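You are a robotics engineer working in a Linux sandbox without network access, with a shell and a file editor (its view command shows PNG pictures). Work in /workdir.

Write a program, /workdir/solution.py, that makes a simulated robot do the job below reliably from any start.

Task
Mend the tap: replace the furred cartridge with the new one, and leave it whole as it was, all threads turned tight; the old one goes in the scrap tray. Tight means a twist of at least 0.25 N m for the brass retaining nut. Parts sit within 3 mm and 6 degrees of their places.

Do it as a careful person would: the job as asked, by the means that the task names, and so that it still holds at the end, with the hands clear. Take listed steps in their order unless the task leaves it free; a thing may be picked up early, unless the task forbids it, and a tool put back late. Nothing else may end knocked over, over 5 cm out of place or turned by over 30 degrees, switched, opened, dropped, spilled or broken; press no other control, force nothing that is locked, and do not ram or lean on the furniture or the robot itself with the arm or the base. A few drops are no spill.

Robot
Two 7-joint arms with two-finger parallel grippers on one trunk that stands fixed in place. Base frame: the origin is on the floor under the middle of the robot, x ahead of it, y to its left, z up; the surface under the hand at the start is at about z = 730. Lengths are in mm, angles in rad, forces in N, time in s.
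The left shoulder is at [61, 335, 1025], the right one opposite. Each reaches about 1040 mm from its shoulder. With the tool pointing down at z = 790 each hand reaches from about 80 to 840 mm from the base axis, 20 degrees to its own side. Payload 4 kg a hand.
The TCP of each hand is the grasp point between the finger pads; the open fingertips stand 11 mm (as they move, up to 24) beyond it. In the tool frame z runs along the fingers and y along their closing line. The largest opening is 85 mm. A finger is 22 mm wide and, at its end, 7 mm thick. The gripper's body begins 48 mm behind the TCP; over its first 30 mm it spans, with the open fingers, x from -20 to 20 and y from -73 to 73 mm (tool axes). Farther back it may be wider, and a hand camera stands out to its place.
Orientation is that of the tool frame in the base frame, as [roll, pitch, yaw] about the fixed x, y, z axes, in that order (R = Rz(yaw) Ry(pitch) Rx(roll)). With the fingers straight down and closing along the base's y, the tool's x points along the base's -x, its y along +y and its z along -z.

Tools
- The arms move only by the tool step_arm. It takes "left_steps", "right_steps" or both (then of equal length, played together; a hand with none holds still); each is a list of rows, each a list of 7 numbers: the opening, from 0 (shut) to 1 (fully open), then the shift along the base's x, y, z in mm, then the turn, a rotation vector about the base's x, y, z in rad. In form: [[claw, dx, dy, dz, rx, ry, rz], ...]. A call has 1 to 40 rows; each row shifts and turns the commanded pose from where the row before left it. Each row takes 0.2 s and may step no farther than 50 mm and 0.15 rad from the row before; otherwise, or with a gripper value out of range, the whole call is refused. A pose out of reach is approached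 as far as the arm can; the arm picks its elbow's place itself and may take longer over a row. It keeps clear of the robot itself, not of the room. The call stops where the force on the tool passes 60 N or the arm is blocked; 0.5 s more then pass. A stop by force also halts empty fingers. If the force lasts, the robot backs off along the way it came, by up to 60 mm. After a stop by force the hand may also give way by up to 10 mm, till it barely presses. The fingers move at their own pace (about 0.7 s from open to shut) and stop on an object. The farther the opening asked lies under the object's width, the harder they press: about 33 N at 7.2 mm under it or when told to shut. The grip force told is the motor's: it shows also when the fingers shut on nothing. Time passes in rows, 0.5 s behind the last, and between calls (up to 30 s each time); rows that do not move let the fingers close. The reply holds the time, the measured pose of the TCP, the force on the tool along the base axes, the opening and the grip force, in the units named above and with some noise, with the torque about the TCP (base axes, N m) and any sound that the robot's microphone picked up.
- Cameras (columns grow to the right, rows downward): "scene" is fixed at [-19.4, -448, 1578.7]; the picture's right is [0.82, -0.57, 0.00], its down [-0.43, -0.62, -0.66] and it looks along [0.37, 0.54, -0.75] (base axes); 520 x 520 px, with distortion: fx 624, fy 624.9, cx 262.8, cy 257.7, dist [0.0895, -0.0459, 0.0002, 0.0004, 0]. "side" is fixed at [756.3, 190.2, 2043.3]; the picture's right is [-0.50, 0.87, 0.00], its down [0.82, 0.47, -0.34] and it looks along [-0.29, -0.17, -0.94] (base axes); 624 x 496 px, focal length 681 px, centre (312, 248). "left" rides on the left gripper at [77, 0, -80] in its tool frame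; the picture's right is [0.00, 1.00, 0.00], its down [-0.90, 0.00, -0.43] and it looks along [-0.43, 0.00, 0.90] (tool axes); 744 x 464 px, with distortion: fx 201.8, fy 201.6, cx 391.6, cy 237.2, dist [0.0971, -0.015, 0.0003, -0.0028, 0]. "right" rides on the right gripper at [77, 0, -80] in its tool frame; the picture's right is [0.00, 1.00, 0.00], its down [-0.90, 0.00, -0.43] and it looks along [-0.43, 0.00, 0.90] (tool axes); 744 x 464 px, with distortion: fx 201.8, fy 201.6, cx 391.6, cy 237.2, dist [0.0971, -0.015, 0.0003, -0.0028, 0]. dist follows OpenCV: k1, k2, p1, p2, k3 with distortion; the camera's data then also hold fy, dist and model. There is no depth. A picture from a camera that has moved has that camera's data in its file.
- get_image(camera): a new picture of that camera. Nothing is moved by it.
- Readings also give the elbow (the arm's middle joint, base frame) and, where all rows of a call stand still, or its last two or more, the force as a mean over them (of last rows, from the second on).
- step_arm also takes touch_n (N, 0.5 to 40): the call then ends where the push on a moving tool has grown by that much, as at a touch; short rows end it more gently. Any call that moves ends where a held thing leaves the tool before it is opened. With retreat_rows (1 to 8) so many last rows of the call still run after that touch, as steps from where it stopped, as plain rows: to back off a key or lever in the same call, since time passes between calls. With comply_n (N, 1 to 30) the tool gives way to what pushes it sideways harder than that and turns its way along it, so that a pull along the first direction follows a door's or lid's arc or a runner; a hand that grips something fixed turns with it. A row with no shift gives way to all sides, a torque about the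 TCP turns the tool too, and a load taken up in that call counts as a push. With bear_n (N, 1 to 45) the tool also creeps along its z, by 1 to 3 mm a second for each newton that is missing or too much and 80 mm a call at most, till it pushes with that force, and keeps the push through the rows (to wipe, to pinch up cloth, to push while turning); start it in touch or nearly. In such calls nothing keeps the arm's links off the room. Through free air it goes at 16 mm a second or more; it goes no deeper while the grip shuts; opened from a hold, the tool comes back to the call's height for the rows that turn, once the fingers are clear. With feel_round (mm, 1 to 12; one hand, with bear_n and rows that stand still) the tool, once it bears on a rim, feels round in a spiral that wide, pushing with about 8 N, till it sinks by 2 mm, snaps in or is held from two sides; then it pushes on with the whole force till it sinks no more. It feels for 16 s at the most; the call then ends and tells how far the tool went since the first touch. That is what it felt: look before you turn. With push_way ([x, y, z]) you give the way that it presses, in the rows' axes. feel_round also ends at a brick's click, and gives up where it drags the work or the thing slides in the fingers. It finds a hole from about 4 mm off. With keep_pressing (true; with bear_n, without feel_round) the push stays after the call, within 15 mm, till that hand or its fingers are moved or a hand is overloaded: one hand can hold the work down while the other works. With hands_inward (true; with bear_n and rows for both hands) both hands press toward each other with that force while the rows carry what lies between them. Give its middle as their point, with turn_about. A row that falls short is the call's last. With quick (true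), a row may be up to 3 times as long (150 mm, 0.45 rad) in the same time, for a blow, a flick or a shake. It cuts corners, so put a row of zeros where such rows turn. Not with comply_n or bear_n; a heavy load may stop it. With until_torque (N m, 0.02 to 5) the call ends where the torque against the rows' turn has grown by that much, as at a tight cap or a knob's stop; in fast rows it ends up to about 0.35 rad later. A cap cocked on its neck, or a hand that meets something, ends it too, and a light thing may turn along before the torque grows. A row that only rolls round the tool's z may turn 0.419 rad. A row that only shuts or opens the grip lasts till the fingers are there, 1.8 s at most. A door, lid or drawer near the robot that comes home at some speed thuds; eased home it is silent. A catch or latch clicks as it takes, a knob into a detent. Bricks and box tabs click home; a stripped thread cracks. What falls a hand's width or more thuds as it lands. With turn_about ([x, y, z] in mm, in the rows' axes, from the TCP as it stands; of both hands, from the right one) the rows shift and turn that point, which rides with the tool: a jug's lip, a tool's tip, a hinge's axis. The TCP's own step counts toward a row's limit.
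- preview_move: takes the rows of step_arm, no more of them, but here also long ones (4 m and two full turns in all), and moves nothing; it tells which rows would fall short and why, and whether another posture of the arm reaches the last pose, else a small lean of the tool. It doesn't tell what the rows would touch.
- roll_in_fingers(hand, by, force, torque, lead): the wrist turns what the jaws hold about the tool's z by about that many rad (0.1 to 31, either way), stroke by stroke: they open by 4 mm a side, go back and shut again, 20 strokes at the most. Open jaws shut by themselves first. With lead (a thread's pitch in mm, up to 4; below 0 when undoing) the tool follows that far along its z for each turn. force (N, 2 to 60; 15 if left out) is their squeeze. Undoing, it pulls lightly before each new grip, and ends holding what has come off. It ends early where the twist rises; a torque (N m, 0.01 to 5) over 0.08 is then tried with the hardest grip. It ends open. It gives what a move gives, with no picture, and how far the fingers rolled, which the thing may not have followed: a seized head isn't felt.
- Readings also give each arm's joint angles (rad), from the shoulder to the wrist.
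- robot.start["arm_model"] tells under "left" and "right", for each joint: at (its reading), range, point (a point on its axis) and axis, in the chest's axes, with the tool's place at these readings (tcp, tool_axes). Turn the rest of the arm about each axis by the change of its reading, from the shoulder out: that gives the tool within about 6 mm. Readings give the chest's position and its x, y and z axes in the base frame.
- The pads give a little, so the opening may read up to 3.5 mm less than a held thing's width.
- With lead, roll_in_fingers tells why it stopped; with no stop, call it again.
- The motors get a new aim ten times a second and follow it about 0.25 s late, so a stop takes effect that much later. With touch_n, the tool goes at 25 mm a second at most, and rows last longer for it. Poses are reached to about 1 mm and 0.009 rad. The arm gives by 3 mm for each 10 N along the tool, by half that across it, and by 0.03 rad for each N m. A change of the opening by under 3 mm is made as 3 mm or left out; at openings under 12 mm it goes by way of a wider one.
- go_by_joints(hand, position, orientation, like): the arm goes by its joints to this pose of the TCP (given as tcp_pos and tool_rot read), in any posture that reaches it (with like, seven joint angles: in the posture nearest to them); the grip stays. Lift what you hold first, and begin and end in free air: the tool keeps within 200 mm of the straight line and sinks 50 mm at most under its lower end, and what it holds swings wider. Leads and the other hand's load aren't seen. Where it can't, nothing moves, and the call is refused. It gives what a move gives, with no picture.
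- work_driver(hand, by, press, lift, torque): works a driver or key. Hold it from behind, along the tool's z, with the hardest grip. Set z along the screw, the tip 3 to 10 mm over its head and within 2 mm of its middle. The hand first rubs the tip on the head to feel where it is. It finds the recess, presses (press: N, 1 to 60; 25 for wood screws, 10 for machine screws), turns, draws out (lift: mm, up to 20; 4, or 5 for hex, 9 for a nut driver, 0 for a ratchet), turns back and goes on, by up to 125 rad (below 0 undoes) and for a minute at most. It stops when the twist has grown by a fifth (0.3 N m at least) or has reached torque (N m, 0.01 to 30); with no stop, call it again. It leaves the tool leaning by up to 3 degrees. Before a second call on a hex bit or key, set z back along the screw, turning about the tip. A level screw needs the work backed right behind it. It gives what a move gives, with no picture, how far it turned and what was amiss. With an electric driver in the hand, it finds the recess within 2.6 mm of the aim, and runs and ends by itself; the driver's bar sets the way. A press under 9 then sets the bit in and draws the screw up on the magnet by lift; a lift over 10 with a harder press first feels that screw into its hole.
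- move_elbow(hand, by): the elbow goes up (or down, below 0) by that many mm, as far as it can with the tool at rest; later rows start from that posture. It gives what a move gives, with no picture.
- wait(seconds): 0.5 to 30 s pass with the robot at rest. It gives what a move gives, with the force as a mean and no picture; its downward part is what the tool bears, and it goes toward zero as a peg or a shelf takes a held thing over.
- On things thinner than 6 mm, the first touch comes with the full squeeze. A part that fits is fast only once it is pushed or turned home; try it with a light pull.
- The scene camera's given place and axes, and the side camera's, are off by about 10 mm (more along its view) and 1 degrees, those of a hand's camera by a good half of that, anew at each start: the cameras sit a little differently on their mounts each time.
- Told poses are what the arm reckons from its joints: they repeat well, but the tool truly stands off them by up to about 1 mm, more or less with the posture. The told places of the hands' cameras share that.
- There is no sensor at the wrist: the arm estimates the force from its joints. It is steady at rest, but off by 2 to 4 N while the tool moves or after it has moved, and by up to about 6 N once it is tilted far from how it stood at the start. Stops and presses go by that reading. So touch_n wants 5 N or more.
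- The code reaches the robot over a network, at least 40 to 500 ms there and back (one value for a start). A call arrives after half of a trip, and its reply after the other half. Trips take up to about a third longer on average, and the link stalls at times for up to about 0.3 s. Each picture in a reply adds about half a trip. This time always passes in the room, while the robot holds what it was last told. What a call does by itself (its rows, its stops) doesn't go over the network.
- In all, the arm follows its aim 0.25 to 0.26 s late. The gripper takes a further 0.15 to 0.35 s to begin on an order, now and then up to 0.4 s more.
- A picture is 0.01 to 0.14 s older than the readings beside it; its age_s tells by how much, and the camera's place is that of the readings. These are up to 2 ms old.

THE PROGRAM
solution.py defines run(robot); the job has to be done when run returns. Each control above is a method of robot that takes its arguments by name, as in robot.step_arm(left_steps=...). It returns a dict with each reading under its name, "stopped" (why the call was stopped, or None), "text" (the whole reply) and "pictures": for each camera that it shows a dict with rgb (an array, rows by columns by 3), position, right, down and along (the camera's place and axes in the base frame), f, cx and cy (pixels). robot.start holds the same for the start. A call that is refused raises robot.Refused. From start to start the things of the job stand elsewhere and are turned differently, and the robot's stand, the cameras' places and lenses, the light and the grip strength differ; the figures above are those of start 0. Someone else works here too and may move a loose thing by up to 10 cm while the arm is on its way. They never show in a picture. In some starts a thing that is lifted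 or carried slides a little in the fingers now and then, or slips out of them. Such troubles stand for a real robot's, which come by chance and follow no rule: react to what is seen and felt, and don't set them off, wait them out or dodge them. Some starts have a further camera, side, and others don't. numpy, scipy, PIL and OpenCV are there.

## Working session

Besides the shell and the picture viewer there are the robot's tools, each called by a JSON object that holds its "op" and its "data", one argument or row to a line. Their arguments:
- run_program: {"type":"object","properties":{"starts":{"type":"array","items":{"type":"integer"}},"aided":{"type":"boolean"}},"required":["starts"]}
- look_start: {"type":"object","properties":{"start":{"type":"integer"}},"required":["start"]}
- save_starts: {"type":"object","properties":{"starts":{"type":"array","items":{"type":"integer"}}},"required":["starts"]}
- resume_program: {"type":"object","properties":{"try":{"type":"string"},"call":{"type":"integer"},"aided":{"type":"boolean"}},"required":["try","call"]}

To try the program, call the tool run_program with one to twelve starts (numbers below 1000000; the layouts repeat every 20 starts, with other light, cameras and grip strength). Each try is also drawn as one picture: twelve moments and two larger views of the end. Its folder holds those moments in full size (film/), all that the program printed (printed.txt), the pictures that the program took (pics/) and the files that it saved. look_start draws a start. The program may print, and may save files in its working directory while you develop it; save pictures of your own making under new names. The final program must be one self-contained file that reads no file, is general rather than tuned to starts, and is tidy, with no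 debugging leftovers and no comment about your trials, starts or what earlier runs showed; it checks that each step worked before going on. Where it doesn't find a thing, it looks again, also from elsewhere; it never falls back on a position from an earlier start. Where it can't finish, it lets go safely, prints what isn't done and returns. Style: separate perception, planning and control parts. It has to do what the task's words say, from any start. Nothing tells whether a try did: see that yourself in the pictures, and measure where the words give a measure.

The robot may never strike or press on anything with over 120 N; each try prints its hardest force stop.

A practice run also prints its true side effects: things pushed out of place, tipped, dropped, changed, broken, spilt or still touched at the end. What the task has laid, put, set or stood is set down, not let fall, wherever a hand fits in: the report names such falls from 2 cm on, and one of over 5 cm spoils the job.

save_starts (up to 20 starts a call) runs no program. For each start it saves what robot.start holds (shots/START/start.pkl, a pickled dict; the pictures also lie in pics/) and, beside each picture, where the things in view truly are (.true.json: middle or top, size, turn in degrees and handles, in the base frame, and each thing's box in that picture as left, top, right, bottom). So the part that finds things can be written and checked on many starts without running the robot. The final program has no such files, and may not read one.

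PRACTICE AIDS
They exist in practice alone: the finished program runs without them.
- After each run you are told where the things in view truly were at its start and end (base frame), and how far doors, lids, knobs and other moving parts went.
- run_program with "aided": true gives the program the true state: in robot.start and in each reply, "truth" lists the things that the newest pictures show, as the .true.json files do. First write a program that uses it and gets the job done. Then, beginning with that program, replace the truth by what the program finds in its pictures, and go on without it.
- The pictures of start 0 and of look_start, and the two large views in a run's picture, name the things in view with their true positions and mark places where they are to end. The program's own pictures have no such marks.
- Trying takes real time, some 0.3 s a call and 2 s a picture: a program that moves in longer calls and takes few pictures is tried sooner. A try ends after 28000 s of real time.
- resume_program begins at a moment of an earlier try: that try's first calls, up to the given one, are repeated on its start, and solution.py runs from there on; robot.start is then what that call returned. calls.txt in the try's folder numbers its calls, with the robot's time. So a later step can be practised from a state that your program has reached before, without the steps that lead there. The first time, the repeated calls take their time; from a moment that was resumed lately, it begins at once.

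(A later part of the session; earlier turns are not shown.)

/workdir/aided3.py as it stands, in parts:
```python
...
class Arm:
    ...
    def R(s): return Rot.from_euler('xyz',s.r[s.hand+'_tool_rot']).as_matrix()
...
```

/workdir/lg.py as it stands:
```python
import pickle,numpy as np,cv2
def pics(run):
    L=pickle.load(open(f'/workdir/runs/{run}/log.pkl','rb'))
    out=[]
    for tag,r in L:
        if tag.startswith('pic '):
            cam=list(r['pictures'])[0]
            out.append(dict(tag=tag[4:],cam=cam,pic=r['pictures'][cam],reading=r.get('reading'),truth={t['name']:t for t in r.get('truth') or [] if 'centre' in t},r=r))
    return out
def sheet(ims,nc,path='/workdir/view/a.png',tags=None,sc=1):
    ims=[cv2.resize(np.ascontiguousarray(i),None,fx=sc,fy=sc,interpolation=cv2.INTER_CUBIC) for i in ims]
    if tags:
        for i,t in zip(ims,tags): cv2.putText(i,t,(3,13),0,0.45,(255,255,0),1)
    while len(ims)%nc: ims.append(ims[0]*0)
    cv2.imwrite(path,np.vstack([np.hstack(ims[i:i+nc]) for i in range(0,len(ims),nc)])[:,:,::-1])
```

```bash
cd /workdir; for s in 24 32 37 20 35; do echo "== $s"; grep -A1 "^chrome tap lever" runs/019_start$s/printed.txt | head -2 | cut -c1-200; done; echo; sed -n 1,45p runs/019_start36/printed.txt | sed 's/{.name.*centre/ /; s/.size.*yaw/yaw/' | cut -c1-175; echo; sed -n 1,24p runs/019_start23/printed.txt | sed 's/{.name.*centre/ /; s/.size.*yaw/yaw/' | cut -c1-175; echo;  sed -n 22,27p runs/019_start21/printed.txt | sed 's/{.name.*centre/ /; s/.size.*yaw/yaw/' | cut -c1-175
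```

```text
== 24
chrome tap lever
-5.0 -12.4 -16.0 -19.1 -19.6 -19.6 -18.9 -18.7 -18.0 -19.1 
== 32
chrome tap lever
-2.7 -7.9 -12.4 -12.6 -13.0 -13.1 -13.7 -13.9 -14.1 -14.1 
== 37
chrome tap lever
-2.3 -7.7 -12.9 -13.4 -13.8 -14.3 -14.0 -14.3 -14.1 -14.1 
== 20
chrome tap lever
-4.4 -12.1 -17.1 -22.5 -23.5 -23.9   !!MOVED chrome dome cover [432.0, -21.0, 849.0] [434.0, -21.0, 845.0] take chrome tap lever 114.5
== 35
chrome tap lever
-2.4 -5.4 -10.8 -13.1 -15.5       heard pop take chrome tap lever

       new cartridge [309.0, 184.0, 747.0] 67.0 90
  quarter 1 [-16.   1.  -8.]
  stage [411. 290.] yaw -0.4014257279586957 da -1.2968801570514392
  top grip t=51 [326.2, 176.2, 755.1] F [0.8, 0.8, -0.7] Tz 0.07 op 34.0 [ 0.5  0.6 -0.   2.3  0.1  0.2 -0.2] 
  !!SLID new cartridge [-18.9  -0.5   8. ] [-19.4   0.2  28.2]  ': [414.0, 309.0, 752.0], yaw': -7.0, 'tilt': 91, 'foot_top_z': [731.0, 773.0]} stand new cartridge
    t=55 [411.7, 289.9, 780.3] F [1.5, 1.5, -1.5] Tz 0.07 op 33.6 [-0.2  0.6 -0.5  2.1  0.6  0.5  1. ] 
  !!SLID new cartridge [-19.4   0.2  28.2] [-14.2   1.9  41.4]  ': [416.0, 303.0, 747.0], yaw': -7.0, 'tilt': 90, 'foot_top_z': [726.0, 768.0]} stand new cartridge
    t=57 [415.2, 288.7, 788.4] F [-0.4, -0.3, 0.8] Tz 0.12 op 0.0 [-0.2  0.6 -0.5  2.1  0.6  0.5  1. ] stopped in row 3 (left hand): the force on the tool changed by as much
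  down t=57 [415.2, 288.7, 788.4] F [-0.4, -0.3, 0.8] Tz 0.12 op 0.0 [-0.2  0.6 -0.5  2.1  0.6  0.5  1. ] stopped in row 3 (left hand): the force on the tool changed by as muc
       new cartridge [415.0, 303.0, 748.0] -7.0 90
[-0.09741352 -0.75982544 -0.64278761] [-0.09741352 -0.75982544 -0.64278761] [-0.08173965 -0.63756924  0.76604444]
  pre t=64 [420.5, 341.7, 794.8] F [-0.1, 2.7, -0.4] Tz 0.21 op 65.5 [-1.1  1.2 -1.   1.8  0.2  1.   1.9] 
  at t=68 [414.6, 296.0, 755.9] F [-1.6, 1.9, -1.4] Tz 0.43 op 65.5 [-1.1  1.3 -0.9  1.9  0.2  0.8  1.9] 
  grip t=71 [414.5, 296.2, 756.2] F [-2.0, 1.7, -1.1] Tz 0.47 op 34.4 [-1.1  1.3 -0.9  1.9  0.2  0.8  1.9] 
  rolled t=76 [415.1, 295.2, 825.6] F [-0.4, 3.4, -0.5] Tz 0.21 op 34.4 [-0.2  0.9  0.4  1.9 -0.9  1.4 -0.2] 
  rolled2 t=78 [414.2, 296.3, 826.2] F [0.7, 2.3, -1.6] Tz 0.12 op 34.4 [-0.1  0.7  0.5  2.  -0.9  1.2 -0.2] 
       new cartridge [413.0, 287.0, 833.0] -178.0 0
  stood t=83 [414.9, 296.5, 763.2] F [1.2, 0.7, 0.2] Tz 0.04 op 34.4 [-0.1  0.9  0.4  2.  -1.   1.1 -0.1] stopped in row 6 (left hand): the force on the tool changed by as muc
       new cartridge [414.0, 287.0, 769.0] -178.0 0
  up t=88 [421.0, 347.5, 929.7] F [1.2, 0.8, -1.3] Tz -0.04 op 65.1 [ 0.6  0.3  0.9  2.  -0.3  1.  -1. ] 
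  norm t=92 [411.1, 289.7, 930.7] F [1.9, 1.3, -2.2] Tz 0.04 op 65.1 [-0.2  0.3 -0.3  2.   0.1  0.9 -0.2] 
chrome tap lever
-3.5 -12.1 -17.2       heard pop take chrome tap lever
-0.8 
       chrome tap lever [300.0, 60.0, 743.0] -90.0 0
chrome dome cover
-2.0       heard pop take chrome dome cover
-1.0 
       chrome dome cover [241.0, -9.0, 752.0] -96.0 0
red limiter ring
       red limiter ring [291.0, 140.0, 734.0] -90.0 0
brass retaining nut
  undone t=256 [431.1, -70.4, 858.8] F [1.0, 0.5, -0.9] Tz 0.04 op 49.1 [-0.1  0.9 -1.2  1.7  1.   1.2  1.3] 
       brass retaining nut [431.0, -70.0, 844.0] 33.0 1
       brass retaining nut [301.0, 231.0, 742.0] -123.0 0
  norm t=281 [301.6, 228.8, 927.7] F [1.3, 1.7, -0.6] Tz 0.04 op 70.3 [ 1.3  0.8  0.4  1.  -0.3  1.4 -1. ] 
black pressure ring
      heard thud take black pressure ring
   STOP t=295 [441.3, -277.9, 913.1] F [2.1, 1.7, -1.2] Tz -0.13 op 0.0 [ 0.5  0.4  0.5  1.9 -0.2  0.9  0.1] stopped in row 5 (right hand): the held thing left the tool; the c
stopped in row 5 (right hand): the held thing left the tool; the commanded pose is now the measured one
  !!SLID black pressure ring [ 0.  -0.3 21.5] [-40.5 -90.6 178. ]  ': [400.0, -186.0, 736.0], yaw': 72.0, 'tilt': 178, 'foot_top_z': [731.0, 740.0]} take black pressure ring
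    t=295 [441.3, -277.9, 913.1] F [2.1, 1.7, -1.2] Tz -0.13 op 0.0 [ 0.5  0.4  0.5  1.9 -0.2  0.9  0.1] stopped in row 5 (right hand): the held thing left the tool; the comma
LOST black pressure ring 0.0
       black pressure ring [400.0, -186.0, 736.0] 72.0 178
       black pressure ring [400.0, -186.0, 736.0] 72.0 178

       new cartridge [485.0, 341.0, 747.0] -38.0 90
  quarter 1 [10. 16. -8.]
  stage [491. 350.] yaw 0.9075712110370517 da 0.698013858747426
  top grip t=47 [472.6, 326.1, 755.6] F [0.2, -0.2, 1.8] Tz -0.01 op 34.0 [ 0.5  0.8  0.7  2.  -0.8  0.7 -0.1] 
  down t=52 [490.8, 350.1, 757.1] F [0.7, -0.6, 1.2] Tz -0.07 op 34.0 [ 0.6  1.   1.1  1.9 -1.1  1.  -0.6] stopped in row 10 (left hand): the force on the tool changed by as m
       new cartridge [490.0, 369.0, 747.0] 2.0 90
[ 0.02664435 -0.76558093 -0.64278761] [ 0.02664435 -0.76558093 -0.64278761] [ 0.02235726 -0.64239868  0.76604444]
  pre t=60 [488.3, 407.6, 793.3] F [0.9, -2.0, 0.6] Tz 0.06 op 64.8 [-1.2  1.5 -1.3  1.5  0.5  1.1  1.6] 
  at t=64 [489.8, 362.4, 755.3] F [1.6, -2.5, 0.3] Tz 0.05 op 64.8 [-1.2  1.5 -1.2  1.6  0.6  1.   1.6] 
  grip t=65 [489.9, 362.4, 755.3] F [1.5, -2.3, 0.7] Tz 0.06 op 34.4 [-1.2  1.5 -1.2  1.6  0.6  1.   1.6] 
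  rolled t=70 [490.1, 361.9, 825.4] F [1.6, 0.6, 0.2] Tz -0.13 op 34.4 [-0.6  0.9 -0.1  1.7 -0.7  1.2 -0.6] 
   STOP t=71 [490.8, 362.1, 825.2] F [0.2, -0.9, 0.6] Tz -0.06 op 0.0 [-0.5  0.8 -0.1  1.7 -0.7  1.1 -0.6] stopped in row 2 (left hand): the held thing left the tool; the comm
stopped in row 2 (left hand): the held thing left the tool; the commanded pose is now the measured one
  !!SLID new cartridge [-10.6  -0.3   0.3] [ -4.    2.3 104.3]  ': [496.0, 292.0, 748.0], yaw': -171.0, 'tilt': 90, 'foot_top_z': [723.0, 772.0]} stand new cartridge
    t=71 [490.8, 362.1, 825.2] F [0.2, -0.9, 0.6] Tz -0.06 op 0.0 [-0.5  0.8 -0.1  1.7 -0.7  1.1 -0.6] stopped in row 2 (left hand): the held thing left the tool; the comman
  rolled2 t=71 [490.8, 362.1, 825.2] F [0.2, -0.9, 0.6] Tz -0.06 op 0.0 [-0.5  0.8 -0.1  1.7 -0.7  1.1 -0.6] stopped in row 2 (left hand): the held thing left the tool; the co
       new cartridge [496.0, 292.0, 748.0] -171.0 90
  !!SLID new cartridge [ -4.    2.3 104.3] [-37.9   2.7  63.5]  ': [496.0, 292.0, 748.0], yaw': -171.0, 'tilt': 90, 'foot_top_z': [723.0, 772.0]} stand new cartridge
    t=72 [490.8, 361.8, 771.9] F [0.4, -0.1, -0.3] Tz -0.01 op 0.0 [-0.5  0.9 -0.1  1.7 -0.7  1.  -0.6] 
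  !!SLID new cartridge [-37.9   2.7  63.5] [-48.7   2.6  50.8]  ': [496.0, 292.0, 748.0], yaw': -171.0, 'tilt': 90, 'foot_top_z': [723.0, 772.0]} stand new cartridge
    t=74 [490.8, 361.8, 755.4] F [0.9, -1.9, 2.9] Tz -0.09 op 0.0 [-0.5  0.9 -0.1  1.7 -0.7  1.  -0.5] 
  stood t=74 [490.8, 361.8, 755.4] F [0.9, -1.9, 2.9] Tz -0.09 op 0.0 [-0.5  0.9 -0.1  1.7 -0.7  1.  -0.5] 
       new cartridge [496.0, 292.0, 748.0] -171.0 90
  up t=80 [488.8, 412.7, 929.8] F [0.8, -2.0, -0.4] Tz 0.01 op 65.6 [-0.   0.4  0.3  1.7 -0.1  1.  -1.3] 

black pressure ring
  !!SLID black pressure ring [ 0.5  0.7 21. ] [ 0.3 -0.2 23.2]  ': [361.0, -191.0, 890.0], yaw': -108.0, 'tilt': 0, 'foot_top_z': [886.0, 894.0]} fetch black pressure ring
    t=261 [360.7, -191.2, 913.2] F [1.4, 2.0, 1.7] Tz -0.01 op 33.2 [ 0.1  0.3 -0.4  2.1  0.1  0.8 -0.6] 
  !!SLID black pressure ring [ 0.3 -0.2 23.2] [ 0.4  0.6 25.1]  ': [582.0, -73.0, 888.0], yaw': -108.0, 'tilt': 0, 'foot_top_z': [884.0, 892.0]} fetch black pressure ring
    t=263 [581.6, -72.4, 913.1] F [-0.2, 2.6, 1.0] Tz 0.06 op 33.2 [ 0.3  0.8 -0.3  1.2  0.2  1.2 -0.6] 
  err [-0.2 -0.1]
```

```bash
cd /workdir; python3 - <<'E'
import lg,numpy as np
P=lg.pics('019_start29')
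sel=[p for p in P if p['tag'].startswith(('ontap ','seated')) and 'gripped' not in p['tag']]
lg.sheet([p['pic']['rgb'][165:305,325:455] for p in sel],6,tags=[p['tag'] for p in sel],sc=2.2)
E
```

```text
(no output)
```

View /workdir/view/a.png

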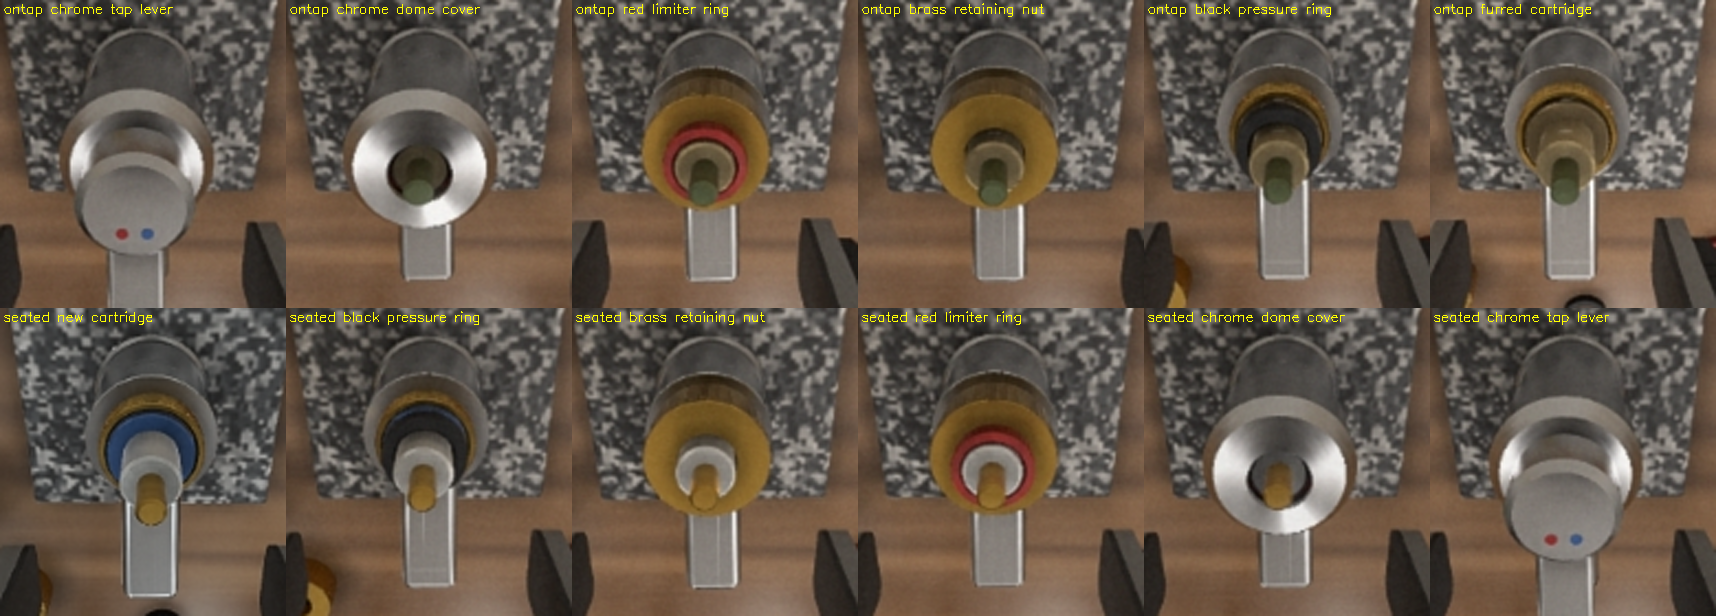

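```bash
cd /workdir; python3 - <<'E'
import lg,numpy as np
P=lg.pics('019_start29')
ims=[];tags=[]
for k,(r0,r1) in (('before ',(195,295)),('gripped ',(230,330)),('over tap ',(230,330))):
    sel=[p for p in P if p['tag'].startswith(k) and 'down' not in p['tag']]
    for p in sel: ims.append(p['pic']['rgb'][r0:r1+10,325:455]); tags.append(p['tag'])
lg.sheet(ims,6,tags=tags,sc=2.2)
E
```

```text
(no output)
```

View /workdir/view/a.png

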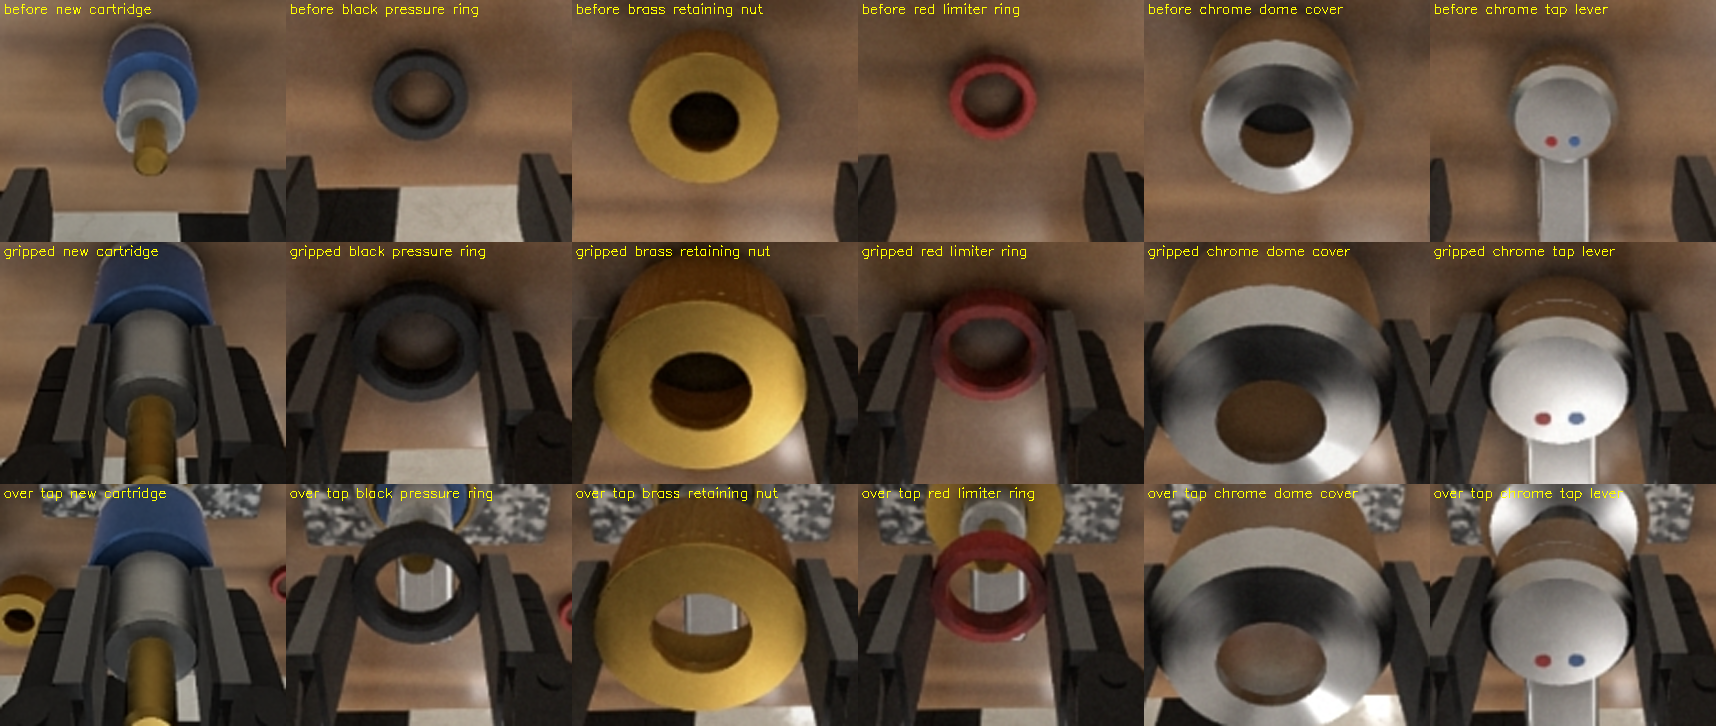

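```bash
mkdir -p /workdir/src; cd /workdir; cat > src/p1_camera.py <<'E'
class View:
    """One picture with its lens and its place; `mount` corrects the told place of the camera."""

    def __init__(self, picture, mount=np.zeros(6)):
        self.picture = picture
        self.rgb = picture["rgb"].astype(np.float32)
        self.focal = np.array([picture["f"], picture.get("fy", picture["f"])])
        self.centre = np.array([picture["cx"], picture["cy"]])
        self.dist = np.array(picture.get("dist", np.zeros(5)), float)
        self.place(mount)

    def place(self, mount):
        told = np.array([self.picture[k] for k in ("right", "down", "along")], float).T
        self.eye = self.picture["position"] + told @ mount[:3]
        self.axes = told @ turn(mount[3:])

    def project(self, points):
        """Pixels (column, row) of points in the base frame; what is out of sight lands far outside."""
        q = (points - self.eye) @ self.axes
        depth = np.maximum(q[..., 2], 1e-3)
        x, y = q[..., 0] / depth, q[..., 1] / depth
        r2 = x * x + y * y
        k1, k2, p1, p2, k3 = self.dist
        gain = 1 + r2 * (k1 + r2 * (k2 + r2 * k3))
        u = x * gain + 2 * p1 * x * y + p2 * (r2 + 2 * x * x)
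        v = y * gain + 2 * p2 * x * y + p1 * (r2 + 2 * y * y)
        pixels = np.stack([u, v], -1) * self.focal + self.centre
        pixels[r2 > 4.5] = -1e4
        return pixels

    def cast(self, pixels, height):
        """Where the rays through these pixels meet the level plane at that height."""
        lens = np.array([[self.focal[0], 0, self.centre[0]], [0, self.focal[1], self.centre[1]], [0, 0, 1]])
        flat = cv2.undistortPointsIter(np.reshape(pixels, (-1, 1, 2)).astype(float), lens, self.dist,
                                       None, None, (cv2.TERM_CRITERIA_COUNT, 30, 0))[:, 0]
        rays = np.c_[flat, np.ones(len(flat))] @ self.axes.T
        return self.eye + rays * ((height - self.eye[2]) / rays[:, 2:])


def sample(image, pixels):
    """Interpolated values of an image at an array (rows, columns, 2) of pixels; 0 outside."""
    return cv2.remap(image, pixels.astype(np.float32), None, cv2.INTER_LINEAR)


def level_grid(xs, ys, height):
    x, y = np.meshgrid(xs, ys, indexing="ij")
    return np.stack([x, y, np.full_like(x, height)], -1)


def match_texture(views, middle, height, reach):
    """Pairs of pixels (view i, view j, pixels in i, pixels in j) that show the same speckles of the slab."""
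    step, half = 0.75, 14
    span = np.arange(-80 - reach, 80 + reach, step)
    grid = level_grid(middle[0] + span, middle[1] + span, height)
    flats = [sample(view.rgb.mean(2), view.project(grid)) for view in views]
    wide = half + int(reach / step)
    spots = range(wide, len(span) - wide, 16)
    pairs = []
    for i, j in itertools.combinations(range(len(views)), 2):
        here, there = [], []
        for a, b in itertools.product(spots, spots):
            patch = flats[i][a - half:a + half + 1, b - half:b + half + 1]
            if np.linalg.norm(grid[a, b, :2] - middle[:2]) < 40 or patch.std() < 0.15 * patch.mean() + 2:
                continue
            fit = cv2.matchTemplate(flats[j][a - wide:a + wide + 1, b - wide:b + wide + 1], patch,
                                    cv2.TM_CCOEFF_NORMED)
            p, q = np.unravel_index(fit.argmax(), fit.shape)
            if fit[p, q] > 0.75 and 0 < p < len(fit) - 1 and 0 < q < len(fit) - 1:
                peak = [0.5 * (f[0] - f[2]) / (f[0] - 2 * f[1] + f[2] - 1e-9)
                        for f in (fit[p - 1:p + 2, q], fit[p, q - 1:q + 2])]
                here.append(grid[a, b])
                there.append(grid[a, b] + step * np.r_[np.add([p, q], peak) - (wide - half), 0])
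        if here:
            pairs.append((i, j, views[i].project(np.array(here)), views[j].project(np.array(there))))
    return pairs


def calibrate(pictures, middle):
    """The camera's true mount and the height of the slab's top, from pictures of the slab.

    Returns them with the number of speckles that agree on them to within half a millimetre.
    """
    views = [View(picture) for picture in pictures]
    guess = np.r_[np.zeros(6), middle[2]]
    doubt = np.array([6, 6, 6, 0.012, 0.012, 0.012, 20])

    def misfit(values):
        for view in views:
            view.place(values[:6])
        gaps = [(views[i].cast(a, values[6]) - views[j].cast(b, values[6]))[:, :2].ravel() for i, j, a, b in pairs]
        return np.concatenate(gaps + [0.3 * (values - guess) / doubt])

    values = guess
    for reach, slack in ((26, 2.0), (6, 0.5), (3, 0.3)):
        pairs = match_texture(views, middle, values[6], reach)
        values = least_squares(misfit, values, x_scale=doubt, loss="cauchy", f_scale=slack).x
        gaps = misfit(values)[:-7].reshape(-1, 2)
    return values[:6], values[6], int(np.sum(np.linalg.norm(gaps, axis=1) < 0.5))
E
cat > src/p0_head.py <<'E'
import itertools

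import cv2
import numpy as np
from scipy.optimize import least_squares
from scipy.spatial.transform import Rotation


def turn(vector):
    """Rotation matrix (or matrices) of a rotation vector (or vectors)."""
    return Rotation.from_rotvec(np.asarray(vector, float)).as_matrix()
E
cat > dev.py <<'E'
import glob,pickle,numpy as np,cv2,time,os
import lg
def load(*names):
    g={}
    for n in names: exec(compile(open(glob.glob(f'/workdir/src/{n}*.py')[0]).read(),n,'exec'),g)
    return g
def axis(T):
    t=T['mixer tap body']; a=np.radians(t['yaw']+90); return np.array(t['centre'][:2])+16*np.array([np.cos(a),np.sin(a)])
E
cat > t1.py <<'E'
from dev import *
globals().update(load('p0','p1'))
M={}
for s in (20,23,25,35,36,21,24,29,30,32,33,37):
    P=lg.pics(f'019_start{s}')
    for h in('left','right'):
        C=[p for p in P if p['tag']=='cal' and p['cam']==h]; ax=axis(C[0]['truth']); t=time.time()
        m,z,n=calibrate([p['pic'] for p in C],np.r_[ax+[4,-3],746])
        m2,z2,n2=calibrate([p['pic'] for p in C[:4]],np.r_[ax+[4,-3],746])
        M[s,h]=m
        print(s,h[0],np.round(m[:3],1),np.round(m[3:]*1000),'z %.1f'%z,n,'| no tilt',np.round((m2-m)[:3],1),np.round((m2-m)[3:]*1000),'%.1f'%z2,n2,'%.1fs'%(time.time()-t))
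pickle.dump(M,open('mounts.pkl','wb'))
E
python3 t1.py
```

```text
20 l [-1.   1.8  1.5] [ 4. -4.  5.] z 749.9 785 | no tilt [ 25.8 -82.2 182.7] [   2. -149.  318.] 548.2 257 1.9s
20 r [-4.   1.5 -0.6] [-12.  18.  -1.] z 752.5 846 | no tilt [ 0.6 -9.8 16.9] [-3. -5. 12.] 730.8 287 1.9s
23 l [ 4.  -0.8 -2.7] [ -2. -11.   1.] z 750.2 609 | no tilt [ -82.5  158.5 -131.9] [ 1.00e+00  7.38e+02 -1.52e+03] 937.1 296 2.7s
23 r [-10.9  -1.   -4.6] [4. 3. 7.] z 750.2 478 | no tilt [-11.2  17.5 -31.7] [  -1.   61. -127.] 786.9 277 2.0s
25 l [-4.3  2.5 -9.2] [-1. 16.  4.] z 748.2 754 | no tilt [ -1.4 -19.   42.4] [ 3.  6. -5.] 702.5 303 2.0s
25 r [-2.3 -2.9  6. ] [ -4.  18. -11.] z 748.3 506 | no tilt [ 0.7  4.8 -9.6] [ 0. -4.  7.] 759.8 273 2.0s
35 l [ -1.    1.9 -13.7] [-7.  4. -4.] z 749.7 788 | no tilt [  1.6  43.5 -91.1] [-0. -6.  1.] 851.0 298 1.8s
35 r [ 1.8 -1.6  5.9] [  2.   9. -11.] z 747.7 386 | no tilt [  6.2 -16.7  35.6] [ -2. -36.  78.] 709.1 276 1.8s
36 l [ 1.5 -1.7 -0. ] [-1.  7. 10.] z 748.8 774 | no tilt [ 5.2 -3.9 10.2] [  1. -29.  62.] 738.4 274 1.8s
36 r [  1.5   7.7 -12.1] [4. 8. 8.] z 749.3 844 | no tilt [ 0.7 -6.  13.8] [ 1. -4.  8.] 734.8 287 1.7s
21 l [3.9 1.8 3.3] [1. 1. 1.] z 749.6 746 | no tilt [ 12.4 -24.1  56. ] [  2. -73. 154.] 688.3 261 1.7s
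21 r [-0.   5.8  4.7] [4. 2. 0.] z 749.3 801 | no tilt [-11.6 -16.   40. ] [   6.   72. -149.] 706.7 255 1.9s
24 l [ 3.5 -4.6  8.1] [ -1.  -7. -10.] z 750.3 714 | no tilt [-7.8  3.5 -7.9] [ -1.  44. -94.] 758.5 237 1.8s
24 r [2.1 1.7 1.4] [-2. 11. -4.] z 748.4 833 | no tilt [ -3.8 -15.8  34.7] [  3.  24. -52.] 710.9 281 1.8s
29 l [-1.  -0.9 11.7] [-14.  -1.  -5.] z 751.6 816 | no tilt [ -0.2   6.  -12.2] [ 1.  1. -4.] 765.2 283 1.7s
29 r [5.1 2.7 2.6] [-5. -4.  8.] z 750.7 830 | no tilt [ -0.4  15.  -31.3] [0. 1. 0.] 785.1 278 1.7s
30 l [-0.6  0.6  8.8] [-11.  -4.   7.] z 748.9 823 | no tilt [ -6.1  14.8 -29.8] [  0.  37. -76.] 782.4 283 1.7s
30 r [-0.6  1.3 -4. ] [ 2. -5. 16.] z 750.6 849 | no tilt [-5.3 -2.9  6.8] [  1.  30. -63.] 742.9 288 1.7s
32 l [-0.  -4.9  6.2] [-2.  2. -4.] z 750.3 813 | no tilt [-0.  -6.1 11.4] [-1. -0.  2.] 736.5 282 1.9s
32 r [ 1.9 -3.1  5.1] [ 2. 14.  3.] z 749.9 782 | no tilt [-16.7   3.8  -5.3] [   1.   92. -194.] 756.6 259 1.7s
33 l [ 7.5  1.8 -5.3] [ 7. -4. -7.] z 749.4 819 | no tilt [11.4 -2.1  8.2] [  1. -61. 125.] 740.8 296 1.8s
33 r [ 1.8 -0.6 16.2] [ 5. -2. -8.] z 750.5 803 | no tilt [-14.6  12.9 -24.2] [   1.   88. -187.] 776.7 262 1.9s
37 l [ 3.8 -0.4  2.5] [  5.  -4. -16.] z 749.7 834 | no tilt [ 0.2  1.8 -4.3] [-0. -1.  2.] 753.5 287 1.7s
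37 r [-4.4 -1.1 -6.8] [-9.  5.  5.] z 752.0 796 | no tilt [ -0.4  25.4 -54.2] [-1.  1. -2.] 811.4 265 1.7s
```

```bash
cd /workdir; python3 - <<'E'
import re
s=open('src/p1_camera.py').read()
i=s.index('def calibrate')
s=s[:i]+'''def calibrate(pictures, middle):
    """A hand camera's true mount, from its pictures of the slab whose top is about at `middle`.

    Returns the mount and the number of speckles that agree on it to within half a millimetre.
    """
    views = [View(picture) for picture in pictures]
    doubt = np.array([6, 6, 6, 0.012, 0.012, 0.012])

    def gaps(mount):
        for view in views:
            view.place(mount)
        found = [views[i].cast(a, middle[2]) - views[j].cast(b, middle[2]) for i, j, a, b in pairs]
        return np.concatenate(found + [np.zeros((0, 3))])[:, :2]

    def misfit(mount):
        gap = gaps(mount)
        return np.r_[(gap / np.sqrt(slack ** 2 + np.sum(gap ** 2, 1, keepdims=True))).ravel(), mount / doubt]

    mount = np.zeros(6)
    for reach, slack in ((26, 6.0), (6, 1.0), (3, 0.5)):
        pairs = match_texture(views, middle, reach)
        mount = least_squares(misfit, mount, x_scale=doubt).x
        agreed = np.sum(np.linalg.norm(gaps(mount), axis=1) < 0.5)
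    return mount, int(agreed)
'''
s=s.replace("def match_texture(views, middle, height, reach):","def match_texture(views, middle, reach):").replace("middle[1] + span, height)","middle[1] + span, middle[2])")
open('src/p1_camera.py','w').write(s)
E
cat > t1.py <<'E'
from dev import *
globals().update(load('p0','p1'))
M={}
for s in (20,23,25,35,36,21,24,29,30,32,33,37):
    P=lg.pics(f'019_start{s}')
    for h in('left','right'):
        C=[p for p in P if p['tag']=='cal' and p['cam']==h]; ax=axis(C[0]['truth']); t=time.time()
        m,n=calibrate([p['pic'] for p in C],np.r_[ax+[4,-3],750])
        m2,n2=calibrate([p['pic'] for p in C[:4]],np.r_[ax+[4,-3],750])
        M[s,h]=m2
        if s<30: print(s,h[0],np.round(m[:3],1),np.round(m[3:]*1000),n,'| no tilt',np.round((m2-m)[:3],1),np.round((m2-m)[3:]*1000),n2,'%.1fs'%(time.time()-t))
pickle.dump(M,open('mounts.pkl','wb'))
E
python3 t1.py
cat > src/p2_shapes.py <<'E'
class Lathe:
    """A solid of revolution about z. Each corner (r, z, colour) gives the colour of the face after it."""

    FINE = 4

    def __init__(self, *corners):
        self.corners = corners
        self.outline = np.array([corner[:2] for corner in corners], float)
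        self.radius, self.height = self.outline.max(0)
        section = np.zeros((int(self.height * self.FINE) + 4, int(self.radius * self.FINE) + 4), np.uint8)
        cv2.fillPoly(section, [np.round(self.outline * self.FINE + [0, 1]).astype(np.int32)], 1)
        self.section = cv2.erode(section, np.ones((3, 3)))

    def holds(self, points):
        rows = np.clip(points[..., 2] * self.FINE + 1.5, 0, self.section.shape[0] - 1).astype(int)
        radii = np.hypot(points[..., 0], points[..., 1]) * self.FINE + 0.5
        return self.section[rows, np.minimum(radii, self.section.shape[1] - 1).astype(int)] > 0

    def marks(self, eye):
        """Points on edges with their directions, and points on faces with their colours."""
        edges, ways, dots, colours = [], [], [], []
        bearing, distance = np.arctan2(eye[1], eye[0]), np.hypot(eye[0], eye[1])
        for (r, z, colour), (r2, z2, _) in zip(self.corners, self.corners[1:] + self.corners[:1]):
            a = np.linspace(0, 2 * np.pi, int(r * 2.5), endpoint=False)
            edges += [np.c_[r * np.cos(a), r * np.sin(a), np.full_like(a, z)]]
            ways += [np.c_[-np.sin(a), np.cos(a), np.zeros_like(a)]]
            if r == r2 and z2 > z and distance > r:
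                heights = np.arange(z + 1.5, z2 - 1, 3.0)
                for a in bearing + np.arccos(r / distance) * np.array([-1, 1]):
                    edges += [np.c_[np.tile([r * np.cos(a), r * np.sin(a)], (len(heights), 1)), heights]]
                    ways += [np.tile([0, 0, 1.0], (len(heights), 1))]
            if colour:
                count = int((r + r2) * np.hypot(r2 - r, z2 - z) / 8) + 1
                a, share = np.arange(count) * 2.4, 0.25 + 0.5 * np.linspace(0, 1, count)
                radii = r + share * (r2 - r)
                dots += [np.c_[radii * np.cos(a), radii * np.sin(a), z + share * (z2 - z)]]
                colours += [colour] * count
        return edges, ways, dots, colours


class Block:
    """A box between two corners. `drawn` False makes it only hide what lies behind it."""

    def __init__(self, low, high, colour=None):
        self.low, self.high, self.colour = np.array(low, float), np.array(high, float), colour

    def holds(self, points):
        return np.all((points > self.low + 0.3) & (points < self.high - 0.3), -1)

    def marks(self, eye):
        edges, ways = [], []
        for axis in range(3):
            along = np.arange(self.low[axis] + 3, self.high[axis] - 2, 3.0)
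            for corner in itertools.product(*zip(self.low, self.high)):
                if corner[axis] == self.low[axis]:
                    line = np.tile(corner, (len(along), 1))
                    line[:, axis] = along
                    edges += [line]
                    ways += [np.tile(np.eye(3)[axis], (len(along), 1))]
        if not self.colour:
            return edges, ways, [], []
        spans = [np.linspace(a, b, int((b - a) ** 0.5) + 2)[1:-1] for a, b in zip(self.low[:2], self.high[:2])]
        dots = level_grid(*spans, self.high[2]).reshape(-1, 3)
        return edges, ways, [dots], [self.colour] * len(dots)
E
cat > src/p3_fit.py <<'E'
def visible_marks(shape, cover, eye):
    """The edge and face points of a shape that can be seen from `eye`, all in the shape's own frame.

    `shape` and `cover` list (solid, height of its foot); the solids of `cover` only hide things.
    """
    edges, ways, dots, colours = [], [], [np.zeros((0, 3))], []
    for solid, foot in shape:
        e, w, d, c = solid.marks(eye - [0, 0, foot])
        edges += [points + [0, 0, foot] for points in e]
        dots += [points + [0, 0, foot] for points in d]
        ways += w
        colours += c
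    points = np.concatenate(edges + dots)
    rays = eye - points
    rays /= np.linalg.norm(rays, axis=1, keepdims=True)
    seen = np.ones(len(points), bool)
    for depths in (np.arange(0.8, 6, 0.8), np.arange(6, 40, 2.0), np.arange(40, 160, 5.0)):
        trail = points[seen, None] + rays[seen, None] * depths[:, None]
        hidden = [solid.holds(trail - [0, 0, foot]).any(1) for solid, foot in shape + cover]
        seen[seen] = ~np.any(hidden, 0)
    ways = np.concatenate(ways)
    on_edge, on_face = seen[:len(ways)], seen[len(ways):]
    return points[:len(ways)][on_edge], ways[on_edge], points[len(ways):][on_face], np.array(colours)[on_face]
E
cat > t2.py <<'E'
from dev import *
import sys
globals().update(load('p0','p1','p2','p3'))
exec(open('shapes0.py').read())
M=pickle.load(open('mounts.pkl','rb'))
s=29; P=lg.pics(f'019_start{s}')
def draw(p,shape,pos,R=np.eye(3),half=48,sc=4,mid=None):
    v=View(p['pic'],M[s,p['cam']]); e,w,d,c=visible_marks(shape,[],(v.eye-pos)@R)
    px=v.project(pos+e@R.T); c=np.round(v.project(np.array([pos+R@np.array(mid)]))[0]).astype(int)
    im=cv2.resize(p['pic']['rgb'][c[1]-half:c[1]+half,c[0]-half:c[0]+half],None,fx=sc,fy=sc,interpolation=cv2.INTER_CUBIC)
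    for q in (px-c+half+.5)*sc: cv2.circle(im,tuple(np.round(q-.5).astype(int)),1,(0,255,0),-1)
    return im
ims=[]
G={p['tag']:p for p in P}
ax=np.r_[axis(P[0]['truth']),730]
ims.append(draw(G['ontap chrome tap lever'],TAP+stack(6),ax,half=96,sc=2,mid=(0,0,110)))
ims.append(draw(G['ontap chrome tap lever'],TAP+stack(6),ax,mid=(0,0,145)))
ims.append(draw(G['ontap chrome dome cover'],TAP+stack(5),ax,mid=(0,0,125)))
ims.append(draw(G['seated red limiter ring'],TAP+stack(3+1),ax,mid=(0,0,115)))
ims.append(draw(G['seated new cartridge'],TAP+stack(1),ax,mid=(0,0,115)))
for n,k in(('new cartridge',0),('chrome dome cover',4),('chrome tap lever',5)):
    p=G['before '+n]; t=p['truth'][n]; pos=np.r_[t['centre'][:2],730]+[31.3*(k==5),0,0]
    ims.append(draw(p,SH[k],pos,mid=(0,0,25)))
lg.sheet(ims,4)
E
cat > shapes0.py <<'E'
TAP=[(Block((-75,-75,0),(75,75,20)),0),(Lathe((0,0,None),(29,0,None),(29,72,'grey'),(22,72,None),(22,85,'brass'),(18.5,85,None),(18.5,52,None),(0,52,None)),20),(Block((-107,-12,68),(-25,12,82),'grey'),0)]
CART=[(Lathe((0,0,None),(17.5,0,'blue'),(17.5,37,'blue'),(11,37,'grey'),(11,59,'grey'),(5,59,'brass'),(5,79,'brass'),(0,79,None)),0)]
BLACK=[(Lathe((11.75,0,'black'),(17,0,'black'),(17,8,'black'),(11.75,8,'black')),0)]
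RED=[(Lathe((11.75,0,'red'),(15.5,0,'red'),(15.5,9,'red'),(11.75,9,'red')),0)]
NUT=[(Lathe((22.5,0,'brass'),(25,0,'brass'),(25,25,'brass'),(12,25,None),(12,21,'brass'),(22.5,21,None)),0)]
DOME=[(Lathe((27,0,None),(29,0,None),(29,30,'grey'),(24.5,39,'grey'),(13,45,None),(13,43,None),(23,37,None),(27,29,None)),0)]
LEVER=[(Lathe((5.5,0,None),(19,0,None),(19,22,'grey'),(17,26,'grey'),(0,26,None),(0,14,None),(5.5,14,None)),0),(Block((-82,-9,16),(-15,9,24),'grey'),0)]
SH=[CART,BLACK,NUT,RED,DOME,LEVER]; SEAT=[72,109,96,121,92,138]
def stack(n): return [(s,f+z) for sh,z in zip(SH[:n],SEAT) for s,f in sh]
E
python3 t2.py
```

```text
20 l [-1.   1.8  1.5] [ 4. -4.  4.] 773 | no tilt [ 0.2 -0.1 -0.4] [-1. -1.  2.] 260 1.9s
20 r [-4.1  0.5 -1.8] [-14.  18.  -1.] 810 | no tilt [ 0.6 -0.4  1. ] [-1. -4. 11.] 289 1.9s
23 l [ 4.1 -0.8 -2.8] [ -3. -12.   1.] 597 | no tilt [-0.6  0.2  0.3] [ 1.  4. -9.] 247 2.0s
23 r [-10.9  -1.1  -4.7] [4. 3. 7.] 485 | no tilt [-0.4  0.1  1.2] [ 1.  3. -6.] 273 2.1s
25 l [-4.1  3.  -8.4] [-0. 15.  4.] 746 | no tilt [-0.3  0.6 -1.4] [1. 0. 4.] 304 1.8s
25 r [-2.2 -2.2  5.1] [ -4.  17. -11.] 520 | no tilt [ 1.2 -0.1  0. ] [-0. -7. 14.] 273 1.9s
21 l [3.9 1.9 3.4] [1. 1. 1.] 745 | no tilt [ 0.1  0.4 -0.6] [ 1. -0.  0.] 257 1.8s
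21 r [-0.1  6.1  5.1] [ 5.  3. -0.] 804 | no tilt [-0.2  0.2  0.3] [ 1.  1. -3.] 267 1.8s
24 l [ 3.5 -4.7  7.9] [ -1.  -7. -10.] 711 | no tilt [ 0.2 -0.1 -0.3] [-1. -1.  2.] 241 1.8s
24 r [2.2 2.2 2.2] [-1. 11. -4.] 835 | no tilt [ 0.4  0.1 -1.6] [-1. -1.  2.] 283 1.7s
29 l [-1.1 -1.4 10.9] [-15.  -1.  -5.] 817 | no tilt [ 0.4 -0.   1.9] [ 1. -2.  3.] 280 1.8s
29 r [5.1 2.4 2.3] [-6. -4.  8.] 827 | no tilt [-0.8  0.1  0.4] [ 1.  4. -8.] 279 1.8s
```

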